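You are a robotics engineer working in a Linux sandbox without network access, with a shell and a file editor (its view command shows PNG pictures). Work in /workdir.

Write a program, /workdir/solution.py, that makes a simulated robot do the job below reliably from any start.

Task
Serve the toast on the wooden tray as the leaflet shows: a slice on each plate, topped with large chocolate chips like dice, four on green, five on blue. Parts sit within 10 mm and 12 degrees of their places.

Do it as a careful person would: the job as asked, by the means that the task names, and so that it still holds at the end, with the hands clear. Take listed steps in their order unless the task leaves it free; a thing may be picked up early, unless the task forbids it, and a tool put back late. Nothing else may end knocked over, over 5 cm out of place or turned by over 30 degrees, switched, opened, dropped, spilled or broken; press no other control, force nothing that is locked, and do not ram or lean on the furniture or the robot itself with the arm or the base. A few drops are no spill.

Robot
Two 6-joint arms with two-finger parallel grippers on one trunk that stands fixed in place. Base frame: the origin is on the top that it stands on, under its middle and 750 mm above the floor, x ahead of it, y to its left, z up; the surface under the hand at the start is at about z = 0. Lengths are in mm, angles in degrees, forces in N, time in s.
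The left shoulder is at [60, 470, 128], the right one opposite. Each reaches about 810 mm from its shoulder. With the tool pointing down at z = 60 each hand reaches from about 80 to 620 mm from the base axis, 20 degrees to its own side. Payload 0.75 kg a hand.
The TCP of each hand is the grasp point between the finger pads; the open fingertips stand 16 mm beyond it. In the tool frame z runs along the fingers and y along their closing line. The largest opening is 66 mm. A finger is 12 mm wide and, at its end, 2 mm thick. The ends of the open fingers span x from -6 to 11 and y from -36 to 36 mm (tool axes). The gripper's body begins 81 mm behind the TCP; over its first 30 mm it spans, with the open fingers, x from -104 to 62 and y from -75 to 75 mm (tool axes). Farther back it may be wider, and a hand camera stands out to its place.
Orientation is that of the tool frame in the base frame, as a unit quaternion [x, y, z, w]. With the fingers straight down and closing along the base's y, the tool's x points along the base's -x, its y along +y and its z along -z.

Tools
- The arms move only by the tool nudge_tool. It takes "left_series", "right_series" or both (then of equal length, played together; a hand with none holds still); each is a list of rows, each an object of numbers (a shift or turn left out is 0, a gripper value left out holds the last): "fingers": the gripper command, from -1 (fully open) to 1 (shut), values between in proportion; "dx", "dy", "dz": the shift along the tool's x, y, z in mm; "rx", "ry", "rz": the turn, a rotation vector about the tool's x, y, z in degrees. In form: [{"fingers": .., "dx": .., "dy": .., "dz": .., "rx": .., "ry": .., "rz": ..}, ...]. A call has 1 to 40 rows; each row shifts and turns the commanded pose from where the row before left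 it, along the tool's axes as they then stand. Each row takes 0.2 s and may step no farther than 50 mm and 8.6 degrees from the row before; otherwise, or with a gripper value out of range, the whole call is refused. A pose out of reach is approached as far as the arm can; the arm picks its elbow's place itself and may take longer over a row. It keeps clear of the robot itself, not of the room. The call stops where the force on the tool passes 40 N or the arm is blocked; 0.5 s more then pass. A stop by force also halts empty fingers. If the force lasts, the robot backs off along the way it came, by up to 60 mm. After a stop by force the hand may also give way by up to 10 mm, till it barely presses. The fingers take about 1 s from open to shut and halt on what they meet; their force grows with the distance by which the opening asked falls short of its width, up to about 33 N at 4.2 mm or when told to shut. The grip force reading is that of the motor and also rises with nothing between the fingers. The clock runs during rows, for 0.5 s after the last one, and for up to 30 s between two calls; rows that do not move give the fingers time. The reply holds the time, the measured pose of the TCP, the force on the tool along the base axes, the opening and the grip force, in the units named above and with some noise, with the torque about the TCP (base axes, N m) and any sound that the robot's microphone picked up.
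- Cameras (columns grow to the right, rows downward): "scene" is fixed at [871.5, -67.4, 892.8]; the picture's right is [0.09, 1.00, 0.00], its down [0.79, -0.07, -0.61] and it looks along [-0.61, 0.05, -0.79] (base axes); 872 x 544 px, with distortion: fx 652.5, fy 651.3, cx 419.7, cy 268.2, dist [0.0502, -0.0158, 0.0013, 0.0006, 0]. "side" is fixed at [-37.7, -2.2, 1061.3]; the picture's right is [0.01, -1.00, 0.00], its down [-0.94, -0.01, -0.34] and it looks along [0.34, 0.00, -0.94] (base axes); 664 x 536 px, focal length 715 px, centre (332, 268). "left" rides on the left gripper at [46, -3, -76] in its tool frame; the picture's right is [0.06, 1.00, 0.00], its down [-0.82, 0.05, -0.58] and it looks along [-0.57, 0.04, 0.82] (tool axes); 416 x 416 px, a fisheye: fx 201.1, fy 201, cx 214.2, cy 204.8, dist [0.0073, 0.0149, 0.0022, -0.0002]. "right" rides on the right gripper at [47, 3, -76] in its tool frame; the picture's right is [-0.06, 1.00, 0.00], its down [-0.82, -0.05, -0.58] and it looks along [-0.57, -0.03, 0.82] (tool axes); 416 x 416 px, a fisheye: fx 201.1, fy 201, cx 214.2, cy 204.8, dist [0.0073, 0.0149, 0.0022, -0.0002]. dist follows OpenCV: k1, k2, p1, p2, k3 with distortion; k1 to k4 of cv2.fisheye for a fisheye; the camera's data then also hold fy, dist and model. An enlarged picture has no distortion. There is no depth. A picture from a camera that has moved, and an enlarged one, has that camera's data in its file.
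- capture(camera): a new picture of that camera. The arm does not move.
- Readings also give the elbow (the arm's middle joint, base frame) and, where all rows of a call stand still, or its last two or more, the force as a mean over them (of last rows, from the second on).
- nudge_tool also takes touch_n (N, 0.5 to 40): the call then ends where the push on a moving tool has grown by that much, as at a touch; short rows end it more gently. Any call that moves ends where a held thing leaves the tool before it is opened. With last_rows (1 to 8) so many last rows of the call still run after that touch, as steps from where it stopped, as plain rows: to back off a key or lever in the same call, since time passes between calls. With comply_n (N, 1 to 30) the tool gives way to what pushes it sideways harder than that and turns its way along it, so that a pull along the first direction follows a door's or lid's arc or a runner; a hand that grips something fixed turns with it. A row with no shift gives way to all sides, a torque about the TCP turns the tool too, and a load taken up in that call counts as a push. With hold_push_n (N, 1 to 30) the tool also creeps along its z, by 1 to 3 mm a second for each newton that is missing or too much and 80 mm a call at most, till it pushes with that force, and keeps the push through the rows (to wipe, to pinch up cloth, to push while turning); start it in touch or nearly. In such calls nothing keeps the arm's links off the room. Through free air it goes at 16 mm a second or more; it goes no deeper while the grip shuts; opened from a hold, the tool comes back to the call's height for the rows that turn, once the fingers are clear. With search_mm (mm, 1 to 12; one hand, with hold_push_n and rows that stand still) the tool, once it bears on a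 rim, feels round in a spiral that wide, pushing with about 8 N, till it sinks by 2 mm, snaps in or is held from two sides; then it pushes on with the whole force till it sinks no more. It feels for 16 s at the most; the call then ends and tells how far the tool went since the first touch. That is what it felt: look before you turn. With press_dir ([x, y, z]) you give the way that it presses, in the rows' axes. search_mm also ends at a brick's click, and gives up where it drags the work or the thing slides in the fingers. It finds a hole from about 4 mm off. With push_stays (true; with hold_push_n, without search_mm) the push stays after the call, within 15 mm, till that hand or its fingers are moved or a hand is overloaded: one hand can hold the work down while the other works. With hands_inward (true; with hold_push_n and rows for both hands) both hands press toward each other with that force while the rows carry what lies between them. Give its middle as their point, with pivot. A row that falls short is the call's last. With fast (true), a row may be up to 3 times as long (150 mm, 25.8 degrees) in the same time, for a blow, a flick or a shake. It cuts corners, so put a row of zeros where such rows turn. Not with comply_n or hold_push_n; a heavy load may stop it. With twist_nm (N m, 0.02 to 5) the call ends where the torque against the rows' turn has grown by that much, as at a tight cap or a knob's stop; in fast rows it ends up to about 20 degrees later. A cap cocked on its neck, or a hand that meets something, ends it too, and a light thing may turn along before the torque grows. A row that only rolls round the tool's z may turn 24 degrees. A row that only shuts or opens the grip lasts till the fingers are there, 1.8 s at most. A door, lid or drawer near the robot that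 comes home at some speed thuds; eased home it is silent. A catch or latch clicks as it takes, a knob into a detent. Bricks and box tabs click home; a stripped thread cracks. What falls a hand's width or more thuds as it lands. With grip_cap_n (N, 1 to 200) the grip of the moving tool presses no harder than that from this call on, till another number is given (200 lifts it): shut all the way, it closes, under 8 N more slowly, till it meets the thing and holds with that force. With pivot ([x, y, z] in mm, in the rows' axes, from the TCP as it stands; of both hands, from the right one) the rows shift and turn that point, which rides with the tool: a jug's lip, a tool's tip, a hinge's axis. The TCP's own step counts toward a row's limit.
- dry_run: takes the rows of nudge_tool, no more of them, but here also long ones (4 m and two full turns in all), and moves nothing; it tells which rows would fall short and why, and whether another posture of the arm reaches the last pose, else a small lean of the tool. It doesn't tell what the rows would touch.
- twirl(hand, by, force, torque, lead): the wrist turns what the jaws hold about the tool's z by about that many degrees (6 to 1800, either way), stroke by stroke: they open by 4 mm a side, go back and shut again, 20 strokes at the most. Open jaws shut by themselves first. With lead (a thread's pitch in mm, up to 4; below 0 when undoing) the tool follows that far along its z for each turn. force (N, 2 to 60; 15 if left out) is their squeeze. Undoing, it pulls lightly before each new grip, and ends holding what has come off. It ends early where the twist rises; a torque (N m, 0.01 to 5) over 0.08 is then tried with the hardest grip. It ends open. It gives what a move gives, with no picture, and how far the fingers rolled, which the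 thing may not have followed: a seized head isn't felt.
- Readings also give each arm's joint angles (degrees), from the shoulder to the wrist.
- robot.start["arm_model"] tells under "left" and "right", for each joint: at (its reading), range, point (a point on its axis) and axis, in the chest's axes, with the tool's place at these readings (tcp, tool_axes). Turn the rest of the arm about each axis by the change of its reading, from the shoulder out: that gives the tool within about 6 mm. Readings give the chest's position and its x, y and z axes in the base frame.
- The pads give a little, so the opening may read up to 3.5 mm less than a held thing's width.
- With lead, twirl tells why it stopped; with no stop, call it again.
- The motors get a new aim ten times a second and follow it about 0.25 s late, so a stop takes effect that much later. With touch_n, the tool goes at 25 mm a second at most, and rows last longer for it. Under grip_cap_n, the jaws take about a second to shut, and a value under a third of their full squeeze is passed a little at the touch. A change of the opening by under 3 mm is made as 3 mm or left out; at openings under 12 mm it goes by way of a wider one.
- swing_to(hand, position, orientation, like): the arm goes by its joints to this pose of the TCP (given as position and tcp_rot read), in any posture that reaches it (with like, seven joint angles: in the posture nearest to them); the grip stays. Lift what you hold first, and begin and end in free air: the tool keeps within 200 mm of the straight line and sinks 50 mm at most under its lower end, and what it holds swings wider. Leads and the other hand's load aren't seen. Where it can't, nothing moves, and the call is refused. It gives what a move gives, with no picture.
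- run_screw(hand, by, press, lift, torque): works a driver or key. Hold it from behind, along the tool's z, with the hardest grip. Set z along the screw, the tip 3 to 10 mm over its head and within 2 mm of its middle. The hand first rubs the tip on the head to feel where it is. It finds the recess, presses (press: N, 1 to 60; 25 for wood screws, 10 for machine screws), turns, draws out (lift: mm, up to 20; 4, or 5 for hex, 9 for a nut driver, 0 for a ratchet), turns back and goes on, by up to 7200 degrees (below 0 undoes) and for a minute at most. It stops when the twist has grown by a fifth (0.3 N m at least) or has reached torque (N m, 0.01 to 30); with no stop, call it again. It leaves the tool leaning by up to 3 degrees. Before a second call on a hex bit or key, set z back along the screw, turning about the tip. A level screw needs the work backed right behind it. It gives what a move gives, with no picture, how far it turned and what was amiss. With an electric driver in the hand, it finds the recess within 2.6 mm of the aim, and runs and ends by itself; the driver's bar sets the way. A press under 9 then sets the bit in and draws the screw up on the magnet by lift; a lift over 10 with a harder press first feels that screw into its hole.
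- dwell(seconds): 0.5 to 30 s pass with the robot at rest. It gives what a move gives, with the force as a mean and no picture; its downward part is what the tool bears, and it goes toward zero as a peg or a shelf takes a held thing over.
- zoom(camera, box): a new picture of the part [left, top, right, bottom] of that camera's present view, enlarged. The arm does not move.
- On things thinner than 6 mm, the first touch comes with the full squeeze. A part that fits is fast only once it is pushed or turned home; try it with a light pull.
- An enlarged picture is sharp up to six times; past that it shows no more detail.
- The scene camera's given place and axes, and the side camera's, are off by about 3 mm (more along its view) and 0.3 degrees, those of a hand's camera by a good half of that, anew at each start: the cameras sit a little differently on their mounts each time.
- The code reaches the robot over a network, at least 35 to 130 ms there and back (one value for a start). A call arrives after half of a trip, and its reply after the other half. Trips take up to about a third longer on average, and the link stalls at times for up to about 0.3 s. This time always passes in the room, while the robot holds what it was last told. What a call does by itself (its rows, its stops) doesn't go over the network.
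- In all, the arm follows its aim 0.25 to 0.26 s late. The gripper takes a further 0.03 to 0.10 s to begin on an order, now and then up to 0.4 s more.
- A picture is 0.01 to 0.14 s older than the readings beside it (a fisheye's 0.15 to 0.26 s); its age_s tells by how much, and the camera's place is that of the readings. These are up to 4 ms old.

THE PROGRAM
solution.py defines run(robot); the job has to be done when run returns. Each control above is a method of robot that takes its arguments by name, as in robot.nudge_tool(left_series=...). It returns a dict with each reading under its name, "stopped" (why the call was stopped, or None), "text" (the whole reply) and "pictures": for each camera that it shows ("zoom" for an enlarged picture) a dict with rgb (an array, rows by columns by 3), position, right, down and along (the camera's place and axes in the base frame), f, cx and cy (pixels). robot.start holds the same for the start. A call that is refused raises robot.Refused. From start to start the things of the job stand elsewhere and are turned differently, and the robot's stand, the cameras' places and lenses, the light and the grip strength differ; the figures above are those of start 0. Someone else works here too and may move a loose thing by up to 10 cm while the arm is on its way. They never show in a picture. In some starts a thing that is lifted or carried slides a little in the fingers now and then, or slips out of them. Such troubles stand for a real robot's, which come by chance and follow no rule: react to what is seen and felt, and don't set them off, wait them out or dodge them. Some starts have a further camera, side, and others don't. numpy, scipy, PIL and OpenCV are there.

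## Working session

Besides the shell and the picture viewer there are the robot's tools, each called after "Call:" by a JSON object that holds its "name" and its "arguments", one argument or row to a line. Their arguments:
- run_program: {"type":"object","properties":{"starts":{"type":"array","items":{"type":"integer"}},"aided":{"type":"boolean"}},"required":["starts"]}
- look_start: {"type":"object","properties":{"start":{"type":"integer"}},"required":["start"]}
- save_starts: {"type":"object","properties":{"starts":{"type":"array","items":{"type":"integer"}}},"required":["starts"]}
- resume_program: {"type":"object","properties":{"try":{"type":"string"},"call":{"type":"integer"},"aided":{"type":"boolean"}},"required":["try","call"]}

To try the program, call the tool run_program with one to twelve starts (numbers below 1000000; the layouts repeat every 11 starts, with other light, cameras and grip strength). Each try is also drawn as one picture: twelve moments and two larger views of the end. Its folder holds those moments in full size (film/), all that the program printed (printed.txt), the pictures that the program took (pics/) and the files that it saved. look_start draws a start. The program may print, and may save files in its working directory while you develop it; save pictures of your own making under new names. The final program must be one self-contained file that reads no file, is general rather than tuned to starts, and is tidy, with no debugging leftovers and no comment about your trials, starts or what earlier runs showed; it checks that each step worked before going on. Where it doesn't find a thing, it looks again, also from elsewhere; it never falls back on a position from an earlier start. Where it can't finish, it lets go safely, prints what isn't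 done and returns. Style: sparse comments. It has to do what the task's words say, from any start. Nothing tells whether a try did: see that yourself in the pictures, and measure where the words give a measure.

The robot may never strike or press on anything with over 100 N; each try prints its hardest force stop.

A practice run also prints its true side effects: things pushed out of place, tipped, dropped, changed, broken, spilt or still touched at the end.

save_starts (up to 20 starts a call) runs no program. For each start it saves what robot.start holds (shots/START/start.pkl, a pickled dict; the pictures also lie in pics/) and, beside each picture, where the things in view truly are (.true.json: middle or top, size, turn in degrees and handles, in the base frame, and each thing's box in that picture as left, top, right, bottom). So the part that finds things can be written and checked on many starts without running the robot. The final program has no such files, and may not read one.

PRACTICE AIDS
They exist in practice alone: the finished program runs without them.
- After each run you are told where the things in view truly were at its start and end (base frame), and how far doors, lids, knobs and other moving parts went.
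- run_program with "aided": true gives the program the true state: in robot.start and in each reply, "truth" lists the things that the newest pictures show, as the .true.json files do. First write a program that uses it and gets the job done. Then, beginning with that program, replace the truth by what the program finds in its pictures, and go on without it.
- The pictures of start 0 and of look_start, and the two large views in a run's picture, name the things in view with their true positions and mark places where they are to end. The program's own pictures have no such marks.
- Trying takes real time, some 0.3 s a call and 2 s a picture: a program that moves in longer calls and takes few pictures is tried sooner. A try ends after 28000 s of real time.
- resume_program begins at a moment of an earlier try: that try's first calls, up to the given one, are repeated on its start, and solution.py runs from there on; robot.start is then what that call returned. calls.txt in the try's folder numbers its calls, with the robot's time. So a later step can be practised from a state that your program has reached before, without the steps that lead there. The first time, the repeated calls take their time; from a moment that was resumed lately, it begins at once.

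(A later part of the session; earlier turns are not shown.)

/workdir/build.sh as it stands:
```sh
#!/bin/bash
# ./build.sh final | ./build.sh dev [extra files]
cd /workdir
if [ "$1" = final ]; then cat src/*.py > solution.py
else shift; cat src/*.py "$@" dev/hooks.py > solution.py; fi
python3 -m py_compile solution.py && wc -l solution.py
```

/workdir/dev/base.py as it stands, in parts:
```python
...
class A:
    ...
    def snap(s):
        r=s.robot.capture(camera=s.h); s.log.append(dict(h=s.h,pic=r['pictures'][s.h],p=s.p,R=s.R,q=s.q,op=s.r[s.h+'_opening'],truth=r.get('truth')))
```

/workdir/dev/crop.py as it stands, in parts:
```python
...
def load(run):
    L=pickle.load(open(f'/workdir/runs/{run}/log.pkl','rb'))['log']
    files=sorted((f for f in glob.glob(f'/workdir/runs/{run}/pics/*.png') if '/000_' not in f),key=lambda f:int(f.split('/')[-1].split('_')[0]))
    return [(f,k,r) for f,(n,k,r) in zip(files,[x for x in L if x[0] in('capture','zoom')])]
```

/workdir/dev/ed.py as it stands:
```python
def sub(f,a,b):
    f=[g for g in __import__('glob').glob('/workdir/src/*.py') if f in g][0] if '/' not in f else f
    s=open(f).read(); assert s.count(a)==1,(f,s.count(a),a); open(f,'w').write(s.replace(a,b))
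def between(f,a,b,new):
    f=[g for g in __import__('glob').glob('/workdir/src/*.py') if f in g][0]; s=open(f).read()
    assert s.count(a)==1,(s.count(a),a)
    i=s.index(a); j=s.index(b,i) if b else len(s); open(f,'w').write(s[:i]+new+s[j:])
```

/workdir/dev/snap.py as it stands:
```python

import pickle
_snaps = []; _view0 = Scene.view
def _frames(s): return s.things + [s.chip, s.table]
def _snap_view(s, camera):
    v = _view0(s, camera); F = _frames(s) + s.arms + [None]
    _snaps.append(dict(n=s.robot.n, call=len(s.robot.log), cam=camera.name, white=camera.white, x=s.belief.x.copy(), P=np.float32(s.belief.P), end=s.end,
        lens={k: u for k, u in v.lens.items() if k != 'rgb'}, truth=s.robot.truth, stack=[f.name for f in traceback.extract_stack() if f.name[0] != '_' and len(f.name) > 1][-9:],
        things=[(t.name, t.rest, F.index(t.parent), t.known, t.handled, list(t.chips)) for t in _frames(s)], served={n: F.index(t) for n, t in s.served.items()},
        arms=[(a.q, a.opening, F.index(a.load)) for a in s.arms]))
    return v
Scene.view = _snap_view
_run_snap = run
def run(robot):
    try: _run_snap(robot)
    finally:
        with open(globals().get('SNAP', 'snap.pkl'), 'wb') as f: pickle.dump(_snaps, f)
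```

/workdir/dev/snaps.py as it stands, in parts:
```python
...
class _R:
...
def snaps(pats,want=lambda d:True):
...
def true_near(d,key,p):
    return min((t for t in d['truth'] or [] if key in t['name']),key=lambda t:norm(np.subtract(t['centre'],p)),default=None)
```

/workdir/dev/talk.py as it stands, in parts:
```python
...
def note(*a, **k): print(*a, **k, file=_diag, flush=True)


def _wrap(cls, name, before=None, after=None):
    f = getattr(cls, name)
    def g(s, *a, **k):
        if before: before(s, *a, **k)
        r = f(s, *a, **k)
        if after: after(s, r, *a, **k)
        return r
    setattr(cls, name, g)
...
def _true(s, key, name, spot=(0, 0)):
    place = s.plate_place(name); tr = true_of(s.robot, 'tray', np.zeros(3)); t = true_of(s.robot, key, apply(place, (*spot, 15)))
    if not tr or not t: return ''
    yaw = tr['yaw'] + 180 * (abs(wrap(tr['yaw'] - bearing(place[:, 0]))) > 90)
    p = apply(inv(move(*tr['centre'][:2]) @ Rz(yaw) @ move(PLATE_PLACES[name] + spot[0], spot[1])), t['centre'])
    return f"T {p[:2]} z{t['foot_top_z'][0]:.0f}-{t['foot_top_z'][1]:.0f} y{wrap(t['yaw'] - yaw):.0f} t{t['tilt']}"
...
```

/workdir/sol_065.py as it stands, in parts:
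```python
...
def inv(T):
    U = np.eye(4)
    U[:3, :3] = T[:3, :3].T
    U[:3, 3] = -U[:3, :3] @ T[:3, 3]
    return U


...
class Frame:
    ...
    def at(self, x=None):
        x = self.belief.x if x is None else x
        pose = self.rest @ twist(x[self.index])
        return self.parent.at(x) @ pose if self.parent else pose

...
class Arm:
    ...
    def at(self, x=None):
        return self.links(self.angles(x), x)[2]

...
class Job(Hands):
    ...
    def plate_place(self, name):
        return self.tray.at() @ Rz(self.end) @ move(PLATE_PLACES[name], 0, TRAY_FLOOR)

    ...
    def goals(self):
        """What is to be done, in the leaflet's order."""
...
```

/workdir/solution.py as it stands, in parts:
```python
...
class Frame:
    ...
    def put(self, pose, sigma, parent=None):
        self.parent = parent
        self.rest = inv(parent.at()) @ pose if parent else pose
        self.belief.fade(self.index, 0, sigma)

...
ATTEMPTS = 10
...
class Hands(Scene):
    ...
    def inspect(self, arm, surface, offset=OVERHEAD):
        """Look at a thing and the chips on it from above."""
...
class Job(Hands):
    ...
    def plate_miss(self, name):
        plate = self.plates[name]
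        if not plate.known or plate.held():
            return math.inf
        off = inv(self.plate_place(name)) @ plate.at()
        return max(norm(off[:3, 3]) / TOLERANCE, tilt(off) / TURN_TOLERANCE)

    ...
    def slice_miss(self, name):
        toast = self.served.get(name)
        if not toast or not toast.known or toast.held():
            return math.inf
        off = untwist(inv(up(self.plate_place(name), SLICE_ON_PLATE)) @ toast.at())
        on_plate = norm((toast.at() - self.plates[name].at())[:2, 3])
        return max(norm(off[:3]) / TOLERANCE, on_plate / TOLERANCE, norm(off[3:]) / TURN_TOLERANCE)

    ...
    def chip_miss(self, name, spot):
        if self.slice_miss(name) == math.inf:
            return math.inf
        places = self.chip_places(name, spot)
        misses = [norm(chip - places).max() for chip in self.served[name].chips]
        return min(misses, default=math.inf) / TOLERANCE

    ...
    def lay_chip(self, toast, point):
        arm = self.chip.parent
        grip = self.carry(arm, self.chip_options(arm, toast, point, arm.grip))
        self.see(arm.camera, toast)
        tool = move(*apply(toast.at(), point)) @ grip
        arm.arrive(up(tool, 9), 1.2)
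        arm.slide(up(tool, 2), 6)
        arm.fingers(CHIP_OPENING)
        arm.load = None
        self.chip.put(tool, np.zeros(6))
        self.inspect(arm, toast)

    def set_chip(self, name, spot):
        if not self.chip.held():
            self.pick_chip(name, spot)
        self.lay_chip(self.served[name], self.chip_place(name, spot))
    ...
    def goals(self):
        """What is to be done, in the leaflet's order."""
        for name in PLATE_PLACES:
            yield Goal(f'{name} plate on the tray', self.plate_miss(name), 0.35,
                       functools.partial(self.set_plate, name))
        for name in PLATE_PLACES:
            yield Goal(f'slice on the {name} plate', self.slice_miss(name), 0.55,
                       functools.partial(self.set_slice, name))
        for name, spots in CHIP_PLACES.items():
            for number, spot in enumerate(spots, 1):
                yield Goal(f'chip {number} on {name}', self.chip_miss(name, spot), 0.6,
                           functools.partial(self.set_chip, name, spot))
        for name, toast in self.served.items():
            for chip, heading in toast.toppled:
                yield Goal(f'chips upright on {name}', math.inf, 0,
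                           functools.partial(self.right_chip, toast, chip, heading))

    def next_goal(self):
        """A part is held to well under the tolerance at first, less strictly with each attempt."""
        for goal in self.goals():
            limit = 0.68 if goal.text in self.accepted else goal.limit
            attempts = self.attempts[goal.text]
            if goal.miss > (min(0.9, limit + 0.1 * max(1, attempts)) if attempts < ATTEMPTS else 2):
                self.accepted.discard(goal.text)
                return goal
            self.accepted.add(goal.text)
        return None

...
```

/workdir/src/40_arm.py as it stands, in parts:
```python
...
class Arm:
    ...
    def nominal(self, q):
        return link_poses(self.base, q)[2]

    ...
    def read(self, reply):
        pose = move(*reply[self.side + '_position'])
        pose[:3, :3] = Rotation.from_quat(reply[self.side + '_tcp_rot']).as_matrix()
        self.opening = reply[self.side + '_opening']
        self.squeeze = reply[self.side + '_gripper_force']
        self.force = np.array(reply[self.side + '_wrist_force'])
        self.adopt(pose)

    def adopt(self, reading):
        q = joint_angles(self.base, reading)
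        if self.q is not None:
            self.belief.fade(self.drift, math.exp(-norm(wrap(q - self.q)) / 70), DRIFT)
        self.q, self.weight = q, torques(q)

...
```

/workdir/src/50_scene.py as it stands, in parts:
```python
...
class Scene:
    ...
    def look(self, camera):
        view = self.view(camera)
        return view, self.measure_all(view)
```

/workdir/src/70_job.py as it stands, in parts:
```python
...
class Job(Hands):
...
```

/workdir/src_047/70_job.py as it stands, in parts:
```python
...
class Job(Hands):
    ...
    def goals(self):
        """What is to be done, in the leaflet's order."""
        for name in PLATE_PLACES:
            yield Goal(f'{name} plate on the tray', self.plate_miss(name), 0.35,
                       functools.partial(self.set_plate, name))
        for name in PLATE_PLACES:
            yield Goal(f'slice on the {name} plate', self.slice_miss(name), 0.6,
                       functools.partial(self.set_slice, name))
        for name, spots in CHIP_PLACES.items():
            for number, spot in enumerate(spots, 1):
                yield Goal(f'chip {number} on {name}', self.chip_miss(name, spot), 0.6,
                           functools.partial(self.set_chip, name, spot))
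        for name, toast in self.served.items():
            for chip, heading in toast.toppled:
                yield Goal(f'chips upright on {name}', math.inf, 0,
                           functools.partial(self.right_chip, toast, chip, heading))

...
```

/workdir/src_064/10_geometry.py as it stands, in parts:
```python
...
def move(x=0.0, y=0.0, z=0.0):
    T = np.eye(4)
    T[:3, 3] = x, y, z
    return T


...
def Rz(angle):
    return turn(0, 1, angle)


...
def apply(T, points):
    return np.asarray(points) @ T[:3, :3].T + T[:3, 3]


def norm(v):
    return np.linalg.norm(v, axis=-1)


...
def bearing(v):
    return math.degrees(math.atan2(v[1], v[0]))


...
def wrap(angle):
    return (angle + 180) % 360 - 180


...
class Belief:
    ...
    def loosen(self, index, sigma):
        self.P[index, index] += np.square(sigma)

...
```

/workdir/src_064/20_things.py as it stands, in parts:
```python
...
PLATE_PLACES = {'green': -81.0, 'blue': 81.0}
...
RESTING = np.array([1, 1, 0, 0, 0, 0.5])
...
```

View /tmp/ends066.png

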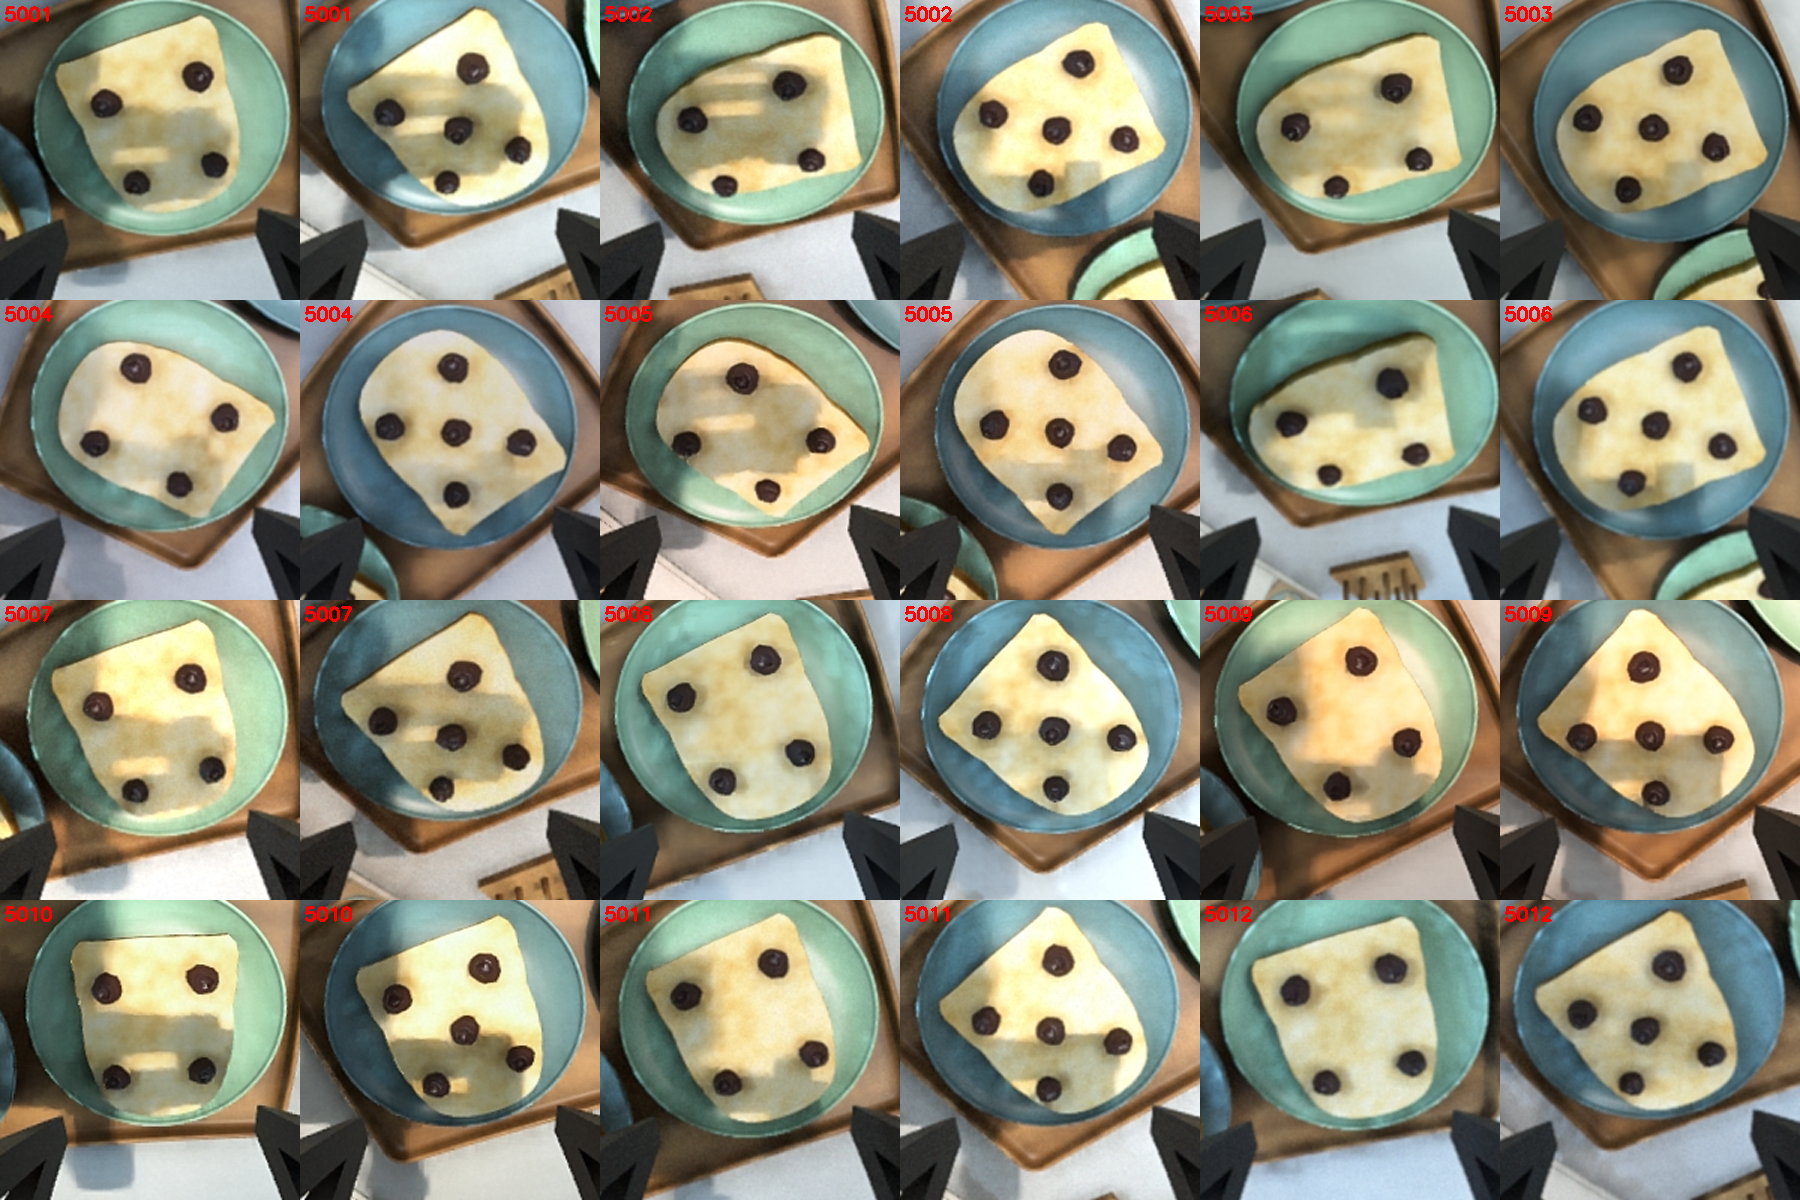

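View /workdir/runs/066_start5004/film.png

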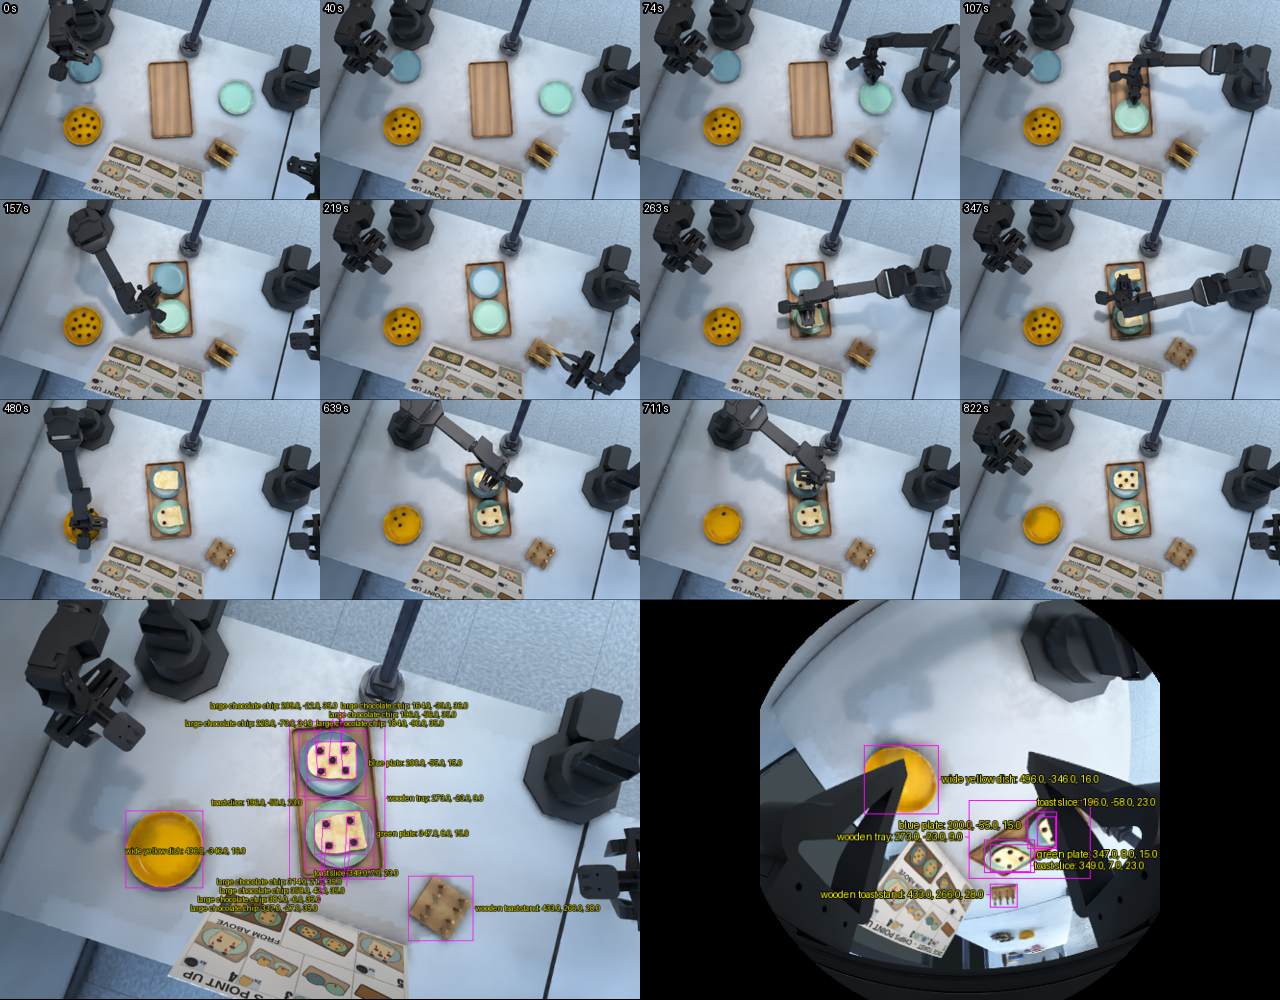

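```bash
cd /workdir && cp -r src src_065
cat > dev/misses.py <<'E'

_last = {}
def _goal(s, r):
    now = {g.text: round(g.miss, 1) for g in s.goals() if g.miss < 9 and 'chip' not in g.text}
    if now != _last:
        note('   misses', list(now.values()), [_true(s, n, n).split(' z')[0] for n in s.plates], [(inv(s.plate_place(n)) @ s.plates[n].at())[:2, 3].round(1).tolist() for n in s.plates])
        _last.clear(); _last.update(now)
_wrap(Job, 'next_goal', after=_goal)
E
./build.sh dev dev/talk.py dev/misses.py dev/snap.py
```

```text
2251 solution.py
```

Call:
{"name": "run_program", "arguments": {
  "starts": [5001,5002,5003,5004,221],
  "aided": true
}}

```text
start 5001: the program ran to its end; ended at 714 s after 413 calls; force stops 0; side effects: none; picture: runs/067_start5001/film.png
truly, at the start (base frame, mm): wooden tray middle [286.0, 20.0, 9.0], turned 174.0 degrees; green plate middle [214.0, 306.0, 10.0], turned 174.0 degrees; toast slice middle [377.0, 262.0, 67.0], turned -84.0 degrees; large chocolate chip middle [458.0, -332.0, 10.0], turned -89.0 degrees; large chocolate chip middle [490.0, -307.0, 10.0], turned -42.0 degrees; large chocolate chip middle [491.0, -266.0, 10.0], turned 5.0 degrees; large chocolate chip middle [459.0, -240.0, 10.0], turned 52.0 degrees; blue plate middle [147.0, -254.0, 10.0], turned 90.0 degrees; toast slice middle [428.0, 268.0, 67.0], turned -84.0 degrees; large chocolate chip middle [419.0, -249.0, 10.0], turned 99.0 degrees; large chocolate chip middle [401.0, -286.0, 10.0], turned 146.0 degrees; large chocolate chip middle [418.0, -323.0, 10.0], turned -167.0 degrees; large chocolate chip middle [461.0, -296.0, 10.0], turned -120.0 degrees; large chocolate chip middle [434.0, -276.0, 10.0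], turned -73.0 degrees; wide yellow dish middle [448.0, -286.0, 16.0], turned -89.0 degrees; wooden toast stand middle [403.0, 265.0, 28.0], turned -84.0 degrees
truly, at the end (base frame, mm): wooden tray middle [286.0, 21.0, 9.0], turned 174.0 degrees; green plate middle [205.0, 27.0, 15.0], turned 169.0 degrees; toast slice middle [368.0, 16.0, 23.0], turned -7.0 degrees; large chocolate chip middle [340.0, -11.0, 35.0], turned -59.0 degrees; large chocolate chip middle [346.0, 42.0, 34.0], turned 5.0 degrees; large chocolate chip middle [369.0, 13.0, 35.0], turned 35.0 degrees; large chocolate chip middle [229.0, 1.0, 35.0], turned 83.0 degrees; blue plate middle [367.0, 15.0, 15.0], turned 62.0 degrees; toast slice middle [207.0, 35.0, 23.0], turned 175.0 degrees; large chocolate chip middle [177.0, 6.0, 34.0], turned 140.0 degrees; large chocolate chip middle [186.0, 61.0, 35.0], turned 176.0 degrees; large chocolate chip middle [388.0, -17.0, 35.0], turned -103.0 degrees; large chocolate chip middle [392.0, 36.0, 35.0], turned -43.0 degrees; large chocolate chip middle [233.0, 56.0, 35.0], turned -13.0 degrees; wooden toast stand middle [403.0, 265.0, 28.0], turned -84.0 degrees; wide yellow dish middle [446.0, -281.0, 16.0], turned -88.0 degrees
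The toast is served.
END plate 2.5 slice 3.1/5.6 y1 z23 chips 2.7/3.8 t1 | plate 2.5 slice 1.4/1.8 y-1 z23 chips 2.5/3.0 t1
calls 413 pics 95 time 713.3

start 5002: the program ran to its end; ended at 776 s after 441 calls; force stops 0; side effects: none; picture: runs/067_start5002/film.png
truly, at the start (base frame, mm): wooden tray middle [245.0, 0.0, 9.0], turned -90.0 degrees; green plate middle [18.0, 178.0, 10.0], turned -17.0 degrees; toast slice middle [334.0, 283.0, 67.0], turned -94.0 degrees; large chocolate chip middle [378.0, -335.0, 10.0], turned -81.0 degrees; large chocolate chip middle [407.0, -305.0, 10.0], turned -34.0 degrees; large chocolate chip middle [402.0, -265.0, 10.0], turned 13.0 degrees; large chocolate chip middle [367.0, -244.0, 10.0], turned 60.0 degrees; blue plate middle [123.0, -274.0, 10.0], turned 179.0 degrees; toast slice middle [386.0, 280.0, 67.0], turned -94.0 degrees; large chocolate chip middle [329.0, -257.0, 10.0], turned 107.0 degrees; large chocolate chip middle [316.0, -296.0, 10.0], turned 154.0 degrees; large chocolate chip middle [338.0, -330.0, 10.0], turned -159.0 degrees; large chocolate chip middle [377.0, -299.0, 10.0], turned -112.0 degrees; large chocolate chip middle [347.0, -282.0, 10.0], turned -65.0 degrees; wide yellow dish middle [362.0, -290.0, 16.0], turned -81.0 degrees; leaflet middle [572.0, 28.0, 133.0], turned -90.0 degrees
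truly, at the end (base frame, mm): wooden tray middle [243.0, -1.0, 9.0], turned -90.0 degrees; green plate middle [242.0, 81.0, 15.0], turned -53.0 degrees; toast slice middle [249.0, 80.0, 23.0], turned -91.0 degrees; large chocolate chip middle [220.0, -57.0, 35.0], turned -36.0 degrees; large chocolate chip middle [272.0, -62.0, 35.0], turned 12.0 degrees; large chocolate chip middle [246.0, -81.0, 35.0], turned 43.0 degrees; large chocolate chip middle [218.0, 58.0, 35.0], turned 119.0 degrees; blue plate middle [241.0, -84.0, 15.0], turned -117.0 degrees; toast slice middle [248.0, -85.0, 23.0], turned -92.0 degrees; large chocolate chip middle [219.0, 104.0, 35.0], turned -148.0 degrees; large chocolate chip middle [272.0, 106.0, 35.0], turned -105.0 degrees; large chocolate chip middle [217.0, -107.0, 35.0], turned -103.0 degrees; large chocolate chip middle [271.0, -108.0, 35.0], turned -92.0 degrees; large chocolate chip middle [271.0, 54.0, 35.0], turned 13.0 degrees; wooden toast stand middle [360.0, 281.0, 28.0], turned -94.0 degrees; wide yellow dish middle [361.0, -292.0, 16.0], turned -81.0 degrees
green plate on the tray: the green plate is not where it should be; looking again
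The toast is served.
END plate 1.4 slice 3.3/4.4 y-1 z23 chips 3.0/3.0 t1 | plate 2.8 slice 3.8/4.4 y-2 z23 chips 4.5/4.0 t1
calls 441 pics 97 time 775.8

start 5003: the program ran to its end; ended at 709 s after 396 calls; force stops 0; side effects: none; picture: runs/067_start5003/film.png
truly, at the start (base frame, mm): wooden tray middle [242.0, 9.0, 9.0], turned 90.0 degrees; green plate middle [222.0, 350.0, 10.0], turned -117.0 degrees; toast slice middle [372.0, 300.0, 67.0], turned -85.0 degrees; large chocolate chip middle [403.0, -388.0, 10.0], turned -70.0 degrees; large chocolate chip middle [426.0, -354.0, 10.0], turned -23.0 degrees; large chocolate chip middle [413.0, -315.0, 10.0], turned 24.0 degrees; large chocolate chip middle [375.0, -301.0, 10.0], turned 71.0 degrees; blue plate middle [62.0, -269.0, 10.0], turned 97.0 degrees; toast slice middle [424.0, 304.0, 67.0], turned -85.0 degrees; large chocolate chip middle [340.0, -322.0, 10.0], turned 118.0 degrees; large chocolate chip middle [334.0, -362.0, 10.0], turned 165.0 degrees; large chocolate chip middle [362.0, -392.0, 10.0], turned -148.0 degrees; large chocolate chip middle [395.0, -353.0, 10.0], turned -101.0 degrees; large chocolate chip middle [363.0, -343.0, 10.0], turned -54.0 degrees; wide yellow dish middle [379.0, -348.0, 16.0], turned -70.0 degrees; leaflet middle [574.0, 20.0, 133.0], turned -90.0 degrees
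truly, at the end (base frame, mm): wooden tray middle [242.0, 9.0, 9.0], turned 90.0 degrees; green plate middle [240.0, 87.0, 15.0], turned 164.0 degrees; toast slice middle [243.0, -71.0, 23.0], turned -92.0 degrees; large chocolate chip middle [269.0, 111.0, 35.0], turned -85.0 degrees; large chocolate chip middle [219.0, 117.0, 35.0], turned 98.0 degrees; large chocolate chip middle [214.0, 65.0, 35.0], turned 98.0 degrees; large chocolate chip middle [242.0, -71.0, 35.0], turned 116.0 degrees; blue plate middle [237.0, -71.0, 15.0], turned 57.0 degrees; toast slice middle [246.0, 87.0, 23.0], turned -92.0 degrees; large chocolate chip middle [269.0, -49.0, 35.0], turned 163.0 degrees; large chocolate chip middle [216.0, -49.0, 35.0], turned -137.0 degrees; large chocolate chip middle [215.0, -96.0, 35.0], turned -105.0 degrees; large chocolate chip middle [269.0, 64.0, 35.0], turned -10.0 degrees; large chocolate chip middle [269.0, -96.0, 35.0], turned -9.0 degrees; wide yellow dish middle [385.0, -341.0, 16.0], turned -70.0 degrees; wooden toast stand middle [394.0, 301.0, 28.0], turned -85.0 degrees
The toast is served.
END plate 3.6 slice 3.3/3.3 y-2 z23 chips 5.0/5.3 t0 | plate 5.1 slice 2.0/3.3 y-2 z23 chips 1.4/3.5 t0
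calls 396 pics 88 time 708.7

start 5004: the program ran to its end; ended at 787 s after 413 calls; force stops 0; side effects: none; picture: runs/067_start5004/film.png
truly, at the start (base frame, mm): wooden tray middle [266.0, -14.0, 9.0], turned 21.0 degrees; green plate middle [173.0, 266.0, 10.0], turned -68.0 degrees; toast slice middle [408.0, 273.0, 67.0], turned -107.0 degrees; large chocolate chip middle [487.0, -388.0, 10.0], turned -119.0 degrees; large chocolate chip middle [527.0, -382.0, 10.0], turned -72.0 degrees; large chocolate chip middle [548.0, -347.0, 10.0], turned -25.0 degrees; large chocolate chip middle [534.0, -309.0, 10.0], turned 22.0 degrees; blue plate middle [243.0, -429.0, 10.0], turned -146.0 degrees; toast slice middle [458.0, 258.0, 67.0], turned -107.0 degrees; large chocolate chip middle [495.0, -296.0, 10.0], turned 69.0 degrees; large chocolate chip middle [461.0, -319.0, 10.0], turned 116.0 degrees; large chocolate chip middle [457.0, -360.0, 10.0], turned 163.0 degrees; large chocolate chip middle [507.0, -359.0, 10.0], turned -150.0 degrees; large chocolate chip middle [494.0, -328.0, 10.0], turned -103.0 degrees; wooden toast stand middle [433.0, 266.0, 28.0], turned -107.0 degrees; wide yellow dish middle [501.0, -343.0, 16.0], turned -119.0 degrees
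truly, at the end (base frame, mm): wooden tray middle [266.0, -14.0, 9.0], turned 21.0 degrees; green plate middle [341.0, 16.0, 15.0], turned -86.0 degrees; toast slice middle [338.0, 14.0, 23.0], turned 25.0 degrees; large chocolate chip middle [201.0, -11.0, 35.0], turned -59.0 degrees; large chocolate chip middle [175.0, -77.0, 35.0], turned -12.0 degrees; large chocolate chip middle [188.0, -44.0, 35.0], turned 34.0 degrees; large chocolate chip middle [307.0, 29.0, 36.0], turned 81.0 degrees; blue plate middle [190.0, -44.0, 15.0], turned 86.0 degrees; toast slice middle [186.0, -46.0, 23.0], turned -159.0 degrees; large chocolate chip middle [353.0, 51.0, 35.0], turned 113.0 degrees; large chocolate chip middle [371.0, 0.0, 34.0], turned 177.0 degrees; large chocolate chip middle [156.0, -25.0, 36.0], turned -139.0 degrees; large chocolate chip middle [220.0, -61.0, 34.0], turned -104.0 degrees; large chocolate chip middle [328.0, -19.0, 35.0], turned -57.0 degrees; wooden toast stand middle [430.0, 267.0, 28.0], turned -108.0 degrees; wide yellow dish middle [508.0, -339.0, 16.0], turned -118.0 degrees
The toast is served.
END plate 1.2 slice 4.8/4.2 y4 z23 chips 3.7/5.8 t1 | plate 1.0 slice 5.4/5.0 y0 z23 chips 2.8/3.6 t1
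calls 413 pics 89 time 786.2

start 221: the program ran to its end; ended at 774 s after 413 calls; force stops 0; side effects: none; picture: runs/067_start221/film.png
truly, at the start (base frame, mm): wooden tray middle [281.0, 12.0, 9.0], turned 83.0 degrees; green plate middle [158.0, 305.0, 10.0], turned 86.0 degrees; toast slice middle [351.0, 328.0, 67.0], turned -94.0 degrees; large chocolate chip middle [567.0, -281.0, 10.0], turned -52.0 degrees; large chocolate chip middle [578.0, -242.0, 10.0], turned -5.0 degrees; large chocolate chip middle [553.0, -209.0, 10.0], turned 42.0 degrees; large chocolate chip middle [512.0, -208.0, 10.0], turned 89.0 degrees; blue plate middle [148.0, -307.0, 10.0], turned -19.0 degrees; toast slice middle [403.0, 325.0, 67.0], turned -94.0 degrees; large chocolate chip middle [486.0, -239.0, 10.0], turned 136.0 degrees; large chocolate chip middle [494.0, -279.0, 10.0], turned -177.0 degrees; large chocolate chip middle [530.0, -298.0, 10.0], turned -130.0 degrees; large chocolate chip middle [548.0, -251.0, 10.0], turned -83.0 degrees; large chocolate chip middle [514.0, -251.0, 10.0], turned -36.0 degrees; leaflet middle [569.0, 142.0, 133.0], turned -92.0 degrees; wide yellow dish middle [531.0, -251.0, 16.0], turned -52.0 degrees
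truly, at the end (base frame, mm): wooden tray middle [281.0, 12.0, 9.0], turned 83.0 degrees; green plate middle [287.0, 91.0, 15.0], turned -89.0 degrees; toast slice middle [279.0, -66.0, 23.0], turned -95.0 degrees; large chocolate chip middle [245.0, -89.0, 35.0], turned -6.0 degrees; large chocolate chip middle [265.0, 119.0, 35.0], turned 59.0 degrees; large chocolate chip middle [314.0, 64.0, 35.0], turned 74.0 degrees; large chocolate chip middle [320.0, 113.0, 35.0], turned 90.0 degrees; blue plate middle [272.0, -65.0, 15.0], turned 144.0 degrees; toast slice middle [291.0, 90.0, 23.0], turned -99.0 degrees; large chocolate chip middle [302.0, -45.0, 35.0], turned 169.0 degrees; large chocolate chip middle [299.0, -93.0, 35.0], turned -147.0 degrees; large chocolate chip middle [250.0, -42.0, 35.0], turned -86.0 degrees; large chocolate chip middle [259.0, 72.0, 35.0], turned -39.0 degrees; large chocolate chip middle [274.0, -68.0, 35.0], turned -3.0 degrees; wooden toast stand middle [375.0, 327.0, 28.0], turned -93.0 degrees; wide yellow dish middle [534.0, -244.0, 16.0], turned -51.0 degrees
The toast is served.
END plate 4.1 slice 3.3/1.5 y-2 z23 chips 2.2/3.3 t0 | plate 3.5 slice 5.9/4.4 y2 z23 chips 4.7/3.4 t0
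calls 413 pics 90 time 773.2
```

```bash
cd /workdir && cp sol_065.py solution.py; for s in 5001 5003 221; do echo == $s; grep -o "misses \[[0-9].*\|slice \[.*" runs/067_start$s/diag.txt | sed "s/np.float64//g; s/[()']//g; s/  */ /g" | cut -c1-130; done; grep -il "thud\|heard\|left the tool" runs/06[56]_start*/calls.txt; head -c 600 runs/066_start5002/calls.txt
```

```text
== 5001
slice [ 1.5 3.6 1.1 1.2 -0.5 1.1] T [1. 3.] z16-30 y-179 t179
slice [ 1.3 -40.3 2.1 0.8 -0.9 3.5] T [ -0.5 -41.5] z15-41 y3 t7
slice [-0.5 2.9 1.4 -1. 0.6 -0.1] T [-0. 1.8] z16-30 y0 t1
== 5003
slice [ 1. 3.9 0.8 2.2 0.6 -0.9] T [1. 2.3] z16-30 y-1 t0
slice [-0.8 -0.2 0.9 0.6 2. -1.1] T [-1. -1.7] z16-30 y-2 t0
== 221
slice [ 2.5 -0.2 -0.2 2.5 1.4 -2.2] T [ 2.4 -2.3] z17-29 y-2 t0
slice [-1.7 4.8 1. 2. 1.7 1.8] T [-1.2 4.1] z16-30 y1 t1
slice [-3.8 5.1 1.2 1.3 1.7 2. ] T [-3.3 4.8] z16-30 y2 t0
1 0.3 s capture
2 0.7 s capture
3 1.5 s swing_to
4 6.5 s nudge_tool
5 7.3 s swing_to
6 11.3 s nudge_tool
7 11.5 s capture
8 11.9 s capture
9 12.3 s capture
10 12.6 s capture
11 17.4 s nudge_tool
12 21.8 s nudge_tool
13 22.1 s capture
14 22.5 s capture
15 22.9 s capture
16 23.3 s capture
17 32.4 s nudge_tool
18 40.4 s nudge_tool
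19 40.7 s capture
20 41.1 s capture
21 68.5 s nudge_tool
22 69.4 s nudge_tool
23 69.8 s capture
24 72.3 s nudge_tool
25 73.5 s nudge_tool
26 74.4 s nudge_tool
27 74.7 s capture
28 75.8 s nudge_tool
29 76.9 s nudge_tool
30 77.9 s nudge_tool
31 79.1 s nudge_tool
32 79.8 s
```

```bash
cd /workdir && for s in 5001 5002 5003 5004 221; do echo == $s; grep -o "misses \[n.*" runs/067_start$s/diag.txt | sed "s/np.float64//g; s/[()',]//g; s/  */ /g; s/misses//" | cut -c1-130; done
```

```text
== 5001
 [0.2] [T [ 0.6 -0.4] T [-190.5 -288. ]] [[-1.2 -1.4] [-188.1 -289.0]]
 [0.1 0.3] [T [ 0.6 -0.4] T [0.2 2.5]] [[0.3 -0.6] [0.7 2.9]]
 [0.1 0.3 0.5] [T [-0.2 -2.5] T [0.2 2.5]] [[0.6 -1.2] [0.8 2.6]]
 [0.2 0.3 0.5 4.3] [T [-0.2 -2.5] T [0.2 2.5]] [[0.3 -1.7] [1.0 2.5]]
 [0.2 0.3 0.5 0.3] [T [-0.2 -2.5] T [0.2 2.5]] [[0.3 -1.7] [0.9 2.6]]
 [0.2 0.3 0.6 0.3] [T [-0.2 -2.5] T [0.2 2.5]] [[0.4 -1.9] [0.9 2.7]]
 [0.3 0.3 0.6 0.3] [T [-0.2 -2.5] T [0.2 2.5]] [[0.5 -2.2] [0.8 2.7]]
== 5002
 [0.1] [T [-1. 0.] T [ 194. -121.]] [[-0.4 0.4] [197.2 -119.2]]
 [0.1 0.2] [T [-1. 0.] T [ 3. -1.]] [[-0.9 0.5] [2.0 -0.5]]
 [0.2 0.3 0.4] [T [-1. -1.] T [ 3. -1.]] [[-1.1 0.2] [3.0 -0.7]]
 [0.2 0.3 0.4 0.5] [T [-1. -1.] T [ 2. -2.]] [[-1.2 -0.2] [3.2 -1.0]]
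 [0.2 0.4 0.4 0.5] [T [-1. -1.] T [ 2. -2.]] [[-1.2 -0.3] [3.2 -1.1]]
 [0.2 0.4 0.5 0.5] [T [-1. -1.] T [ 2. -2.]] [[-1.2 -0.4] [3.3 -1.1]]
 [0.2 0.4 0.5 0.6] [T [-1. -1.] T [ 2. -2.]] [[-1.1 -0.5] [3.2 -1.8]]
== 5003
 [0.2] [T [ 1. -1.] T [ 197. -180.]] [[1.8 0.2] [197.5 -179.4]]
 [0.2 0.3] [T [ 1. -1.] T [-1. -1.]] [[1.3 0.4] [-2.0 -2.2]]
 [0.2 0.2 0.4] [T [ 1. -2.] T [-1. -1.]] [[1.2 0.1] [-1.5 -1.1]]
 [0.2 0.4 0.3 0.4] [T [ 1. -2.] T [-1. -5.]] [[1.0 -0.2] [-0.9 -4.1]]
 [0.2 0.5 0.4 0.4] [T [ 1. -2.] T [-1. -5.]] [[1.0 -0.4] [-2.3 -4.0]]
 [0.3 0.5 0.4 0.4] [T [ 3. -2.] T [-1. -5.]] [[1.2 -0.8] [-2.8 -4.1]]
== 5004
 [0.2] [T [1.3 1.7] T [ 89.2 379.2]] [[-0.9 1.4] [90.0 380.1]]
 [0.1 0.0] [T [1.3 1.7] T [-0.2 1.1]] [[0.8 1.1] [0.1 -0.0]]
 [0.2 0.1 0.4] [T [1.3 1.7] T [-0.2 1.1]] [[0.8 1.4] [-0.4 0.2]]
 [0.2 0.0 0.5 0.5] [T [1.3 1.7] T [0.7 0.8]] [[0.7 1.4] [-0.2 0.2]]
 [0.1 0.0 0.5 0.5] [T [ 0.2 -1.1] T [0.7 0.8]] [[0.3 0.3] [-0.2 0.2]]
 [0.1 0.1 0.5 0.5] [T [ 0.2 -1.1] T [0.7 0.8]] [[0.2 -0.7] [-0.2 0.2]]
 [0.2 0.1 0.5 0.5] [T [ 0.2 -1.1] T [0.7 0.8]] [[0.1 -1.1] [-0.1 0.2]]
== 221
 [0.3] [T [ 1.7 -2.7] T [251.8 -93.1]] [[2.5 -2.1] [253.1 -95.3]]
 [0.2 0.0] [T [ 1.7 -2.7] T [0.5 0.9]] [[1.7 -1.6] [-0.2 0.0]]
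 [0.2 0.1 0.3] [T [ 1.9 -3.7] T [0.5 0.9]] [[1.5 -1.6] [0.3 0.4]]
 [0.2 0.1 0.2 0.5] [T [ 1.9 -3.7] T [ 0.6 -0.1]] [[1.6 -1.7] [0.4 0.4]]
 [0.3 0.1 0.2 0.5] [T [ 1.9 -3.7] T [ 0.6 -0.1]] [[1.5 -1.8] [-0.1 0.5]]
 [0.3 0.2 0.2 0.6] [T [ 1.9 -3.7] T [-3.5 0.5]] [[1.6 -1.8] [-0.5 1.0]]
 [0.3 0.3 0.2 0.8] [T [ 1.9 -3.7] T [-3.5 0.5]] [[1.6 -1.8] [-2.4 1.2]]
 [0.3 0.4 0.2 0.7] [T [ 1.9 -3.7] T [-3.5 0.5]] [[1.7 -1.8] [-3.1 1.2]]
```

```bash
cd /workdir && cat dev/snap.py dev/snaps.py
```

```text
import pickle
_snaps = []; _view0 = Scene.view
def _frames(s): return s.things + [s.chip, s.table]
def _snap_view(s, camera):
    v = _view0(s, camera); F = _frames(s) + s.arms + [None]
    _snaps.append(dict(n=s.robot.n, call=len(s.robot.log), cam=camera.name, white=camera.white, x=s.belief.x.copy(), P=np.float32(s.belief.P), end=s.end,
        lens={k: u for k, u in v.lens.items() if k != 'rgb'}, truth=s.robot.truth, stack=[f.name for f in traceback.extract_stack() if f.name[0] != '_' and len(f.name) > 1][-9:],
        things=[(t.name, t.rest, F.index(t.parent), t.known, t.handled, list(t.chips)) for t in _frames(s)], served={n: F.index(t) for n, t in s.served.items()},
        arms=[(a.q, a.opening, F.index(a.load)) for a in s.arms]))
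    return v
Scene.view = _snap_view
_run_snap = run
def run(robot):
    try: _run_snap(robot)
    finally:
        with open(globals().get('SNAP', 'snap.pkl'), 'wb') as f: pickle.dump(_snaps, f)
"""for job, view, d in snaps('048', want): every picture with the belief as it stood before it was used"""
exec(open('/workdir/dev/load.py').read())
class _R:
    Refused=Exception
    def capture(s,camera): return dict(pictures={camera:s.pic})
def snaps(pats,want=lambda d:True):
    for f in sorted(sum((glob.glob(f'/workdir/runs/{p}*/snap.pkl') for p in pats.split(',')),[])):
        D=f[:-9]; r=_R(); r.start=pickle.load(open(D+'/log.pkl','rb'))['start']; j=Job(r)
        files=sorted((f for f in glob.glob(f'{D}/pics/*.png') if '/000_' not in f),key=lambda f:int(f.split('/')[-1].split('_')[0]))
        F=j.things+[j.chip,j.table]+j.arms+[None]
        for d in pickle.load(open(f,'rb')):
            d['run']=D.split('/')[-1]
            if not want(d): continue
            j.belief.x,j.belief.P,j.end=d['x'].copy(),np.float64(d['P']),d['end']
            for t,(name,rest,p,known,handled,chips) in zip(F,d['things']): t.name,t.rest,t.parent,t.known,t.handled,t.chips=name,rest,F[p],known,handled,list(chips)
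            j.plates={n:[t for t in j.things if t.name==n+' plate'][0] for n in PLATE_PLACES}; j.served={n:F[i] for n,i in d['served'].items()}
            for a,(q,o,l) in zip(j.arms,d['arms']): a.q,a.weight,a.opening,a.load=q,torques(q),o,F[l]
            cam=[c for c in j.fixed+[a.camera for a in j.arms] if c.name==d['cam']][0]; cam.white=d['white']
            r.pic=dict(d['lens'],rgb=cv2.imread(files[d['n']-1])[...,::-1])
            yield j,j.view(cam),d
def true_near(d,key,p):
    return min((t for t in d['truth'] or [] if key in t['name']),key=lambda t:norm(np.subtract(t['centre'],p)),default=None)
```

```bash
cd /workdir && cat > dev/t5.py <<'E'
"""replay the chip phase with other loosening; error of believed plate/slice vs tray at the end"""
import os; os.environ['OMP_NUM_THREADS']=os.environ['OPENBLAS_NUM_THREADS']='1'
exec(open('/workdir/dev/snaps.py').read()); cv2.setNumThreads(0)
import multiprocessing as mp
def one(a):
    f,(each,last)=a
    D=f[:-9]; r=_R(); r.start=pickle.load(open(D+'/log.pkl','rb'))['start']; j=Job(r)
    files=sorted((f for f in glob.glob(f'{D}/pics/*.png') if '/000_' not in f),key=lambda f:int(f.split('/')[-1].split('_')[0]))
    F=j.things+[j.chip,j.table]+j.arms+[None]; S=pickle.load(open(f,'rb'))
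    k=next(i for i,d in enumerate(S) if 'lay_chip' in d['stack']); d=S[k]
    if any('push' in d['stack'] for d in S[k:]): return None
    j.belief.x,j.belief.P,j.end=d['x'].copy(),np.float64(d['P']),d['end']
    for t,(name,rest,p,known,handled,chips) in zip(F,d['things']): t.name,t.rest,t.parent,t.known,t.handled=name,rest,F[p],known,handled
    j.plates={n:[t for t in j.things if t.name==n+' plate'][0] for n in PLATE_PLACES}; j.served={n:F[i] for n,i in d['served'].items()}
    for a,(q,o,l) in zip(j.arms,d['arms']): a.q=q
    T={}; begun=False
    for d in S[k:]:
        for a,(q,o,l) in zip(j.arms,d['arms']): a.adopt(a.nominal(q)); a.opening=o
        cam=[c for c in j.fixed+[a.camera for a in j.arms] if c.name==d['cam']][0]; cam.white=d['white']
        r.pic=dict(d['lens'],rgb=cv2.imread(files[d['n']-1])[...,::-1])
        if 'lay_chip' in d['stack'] and 'inspect' not in d['stack'] and cam.parent: n=min(j.served,key=lambda n:norm((j.served[n].at()-cam.parent.at())[:2,3]))
        if 'lay_chip' in d['stack'] and 'inspect' in d['stack'] and cam.parent:
            for t in j.plates[n],j.served[n]: j.belief.loosen(t.index,each*RESTING*(t.play>0))
        if 'examine' in d['stack'] and not begun:
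            begun=True
            for t in *j.plates.values(),*j.served.values(): j.belief.loosen(t.index,last*RESTING*(t.play>0))
        j.look(cam)
        for m in j.plates:
            for key,u in(('tray',j.tray),(m,j.plates[m]),('slice',j.served[m])):
                t=true_near(d,key,u.at()[:3,3])
                if t and norm(t['centre']-u.at()[:3,3])<30: T[u]=t
    out=[]; tr=T[j.tray]; yaw=tr['yaw']+180*(abs(wrap(tr['yaw']-bearing(j.plate_place('blue')[:,0])))>90)
    for n,u in PLATE_PLACES.items():
        P=inv(move(*tr['centre'][:2])@Rz(yaw)@move(u)); B=inv(j.plate_place(n))
        out.append(np.r_[(apply(B@j.plates[n].at(),(0,0,0))-apply(P,T[j.plates[n]]['centre']))[:2],(apply(B@j.served[n].at(),(0,2.4,0))-apply(P,T[j.served[n]]['centre']))[:2]])
    return out
if __name__=='__main__':
    fs=sorted(sum((glob.glob(f'/workdir/runs/{p}*/snap.pkl') for p in sys.argv[1].split(',')),[]))
    for v in eval(sys.argv[2]):
        with mp.Pool(2) as p: R=np.array([r for r in p.map(one,[(f,v) for f in fs]) if r])
        E=R.reshape(-1,4)
        print(v,len(R),'mean',R.mean(0).ravel(),'rms plate %.2f slice %.2f rel %.2f'%tuple(np.sqrt((norm(e)**2).mean()) for e in(E[:,:2],E[:,2:],E[:,2:]-E[:,:2])),'max',norm(E[:,:2]).max().round(1),norm(E[:,2:]).max().round(1),flush=True)
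E
timeout 570 python3 dev/t5.py 064,067 "[(0,0),(.5,0),(1.2,0),(.5,2)]"
```

```text
(0, 0) 13 mean [ 0.4  0.3  0.1  0.7  0.1  0.1 -0.   0.5] rms plate 0.95 slice 1.11 rel 0.72 max 1.9 2.1
(0.5, 0) 13 mean [ 0.6  0.   0.2  0.5  0.1 -0.1  0.1  0.4] rms plate 0.90 slice 0.91 rel 0.70 max 1.5 2.0
(1.2, 0) 13 mean [ 0.6  0.   0.2  0.5  0.1 -0.1  0.1  0.4] rms plate 0.91 slice 0.91 rel 0.71 max 1.5 2.0
(0.5, 2) 13 mean [ 0.5  0.1  0.2  0.5  0.1 -0.1  0.1  0.4] rms plate 0.87 slice 0.92 rel 0.67 max 1.6 2.1
```

```bash
cd /workdir && python3 - <<'E'
exec(open('/workdir/dev/ed.py').read())
sub('70_',"self.plate_miss(name), 0.35,","self.plate_miss(name), 0.4,")
sub('70_',"self.slice_miss(name), 0.55,","self.slice_miss(name), 0.6,")
sub('70_',"self.chip_miss(name, spot), 0.6,","self.chip_miss(name, spot), 0.65,")
sub('70_',"limit + 0.1 * max(1, attempts)","limit + 0.05 * max(1, attempts)")
sub('70_',"""            if goal.miss > (min(0.9, limit + 0.05 * max(1, attempts)) if attempts < ATTEMPTS else 2):
""","""            limit = min(0.9, limit + 0.05 * max(1, attempts)) if attempts < ATTEMPTS else 2
            if goal.miss > limit:
""")
sub('70_',"""        self.chip.put(tool, np.zeros(6))
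        self.inspect(arm, toast)
""","""        self.chip.put(tool, np.zeros(6))
        plate = min(self.plates.values(), key=lambda plate: norm((plate.at() - tool)[:3, 3]))
        for touched in plate, toast:
            self.belief.loosen(touched.index[:2], [0.6, 0.6])
        self.inspect(arm, toast)
""")
E
./build.sh final; awk 'length>100' solution.py; diff sol_065.py solution.py; cp solution.py sol_068.py; cp -r src src_068
```

```text
2093 solution.py
1958a1959,1961
>         plate = min(self.plates.values(), key=lambda plate: norm((plate.at() - tool)[:3, 3]))
>         for touched in plate, toast:
>             self.belief.loosen(touched.index[:2], [0.6, 0.6])
2005c2008
<             yield Goal(f'{name} plate on the tray', self.plate_miss(name), 0.35,
---
>             yield Goal(f'{name} plate on the tray', self.plate_miss(name), 0.4,
2008c2011
<             yield Goal(f'slice on the {name} plate', self.slice_miss(name), 0.55,
---
>             yield Goal(f'slice on the {name} plate', self.slice_miss(name), 0.6,
2012c2015
<                 yield Goal(f'chip {number} on {name}', self.chip_miss(name, spot), 0.6,
---
>                 yield Goal(f'chip {number} on {name}', self.chip_miss(name, spot), 0.65,
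2024c2027,2028
<             if goal.miss > (min(0.9, limit + 0.1 * max(1, attempts)) if attempts < ATTEMPTS else 2):
---
>             limit = min(0.9, limit + 0.05 * max(1, attempts)) if attempts < ATTEMPTS else 2
>             if goal.miss > limit:
```

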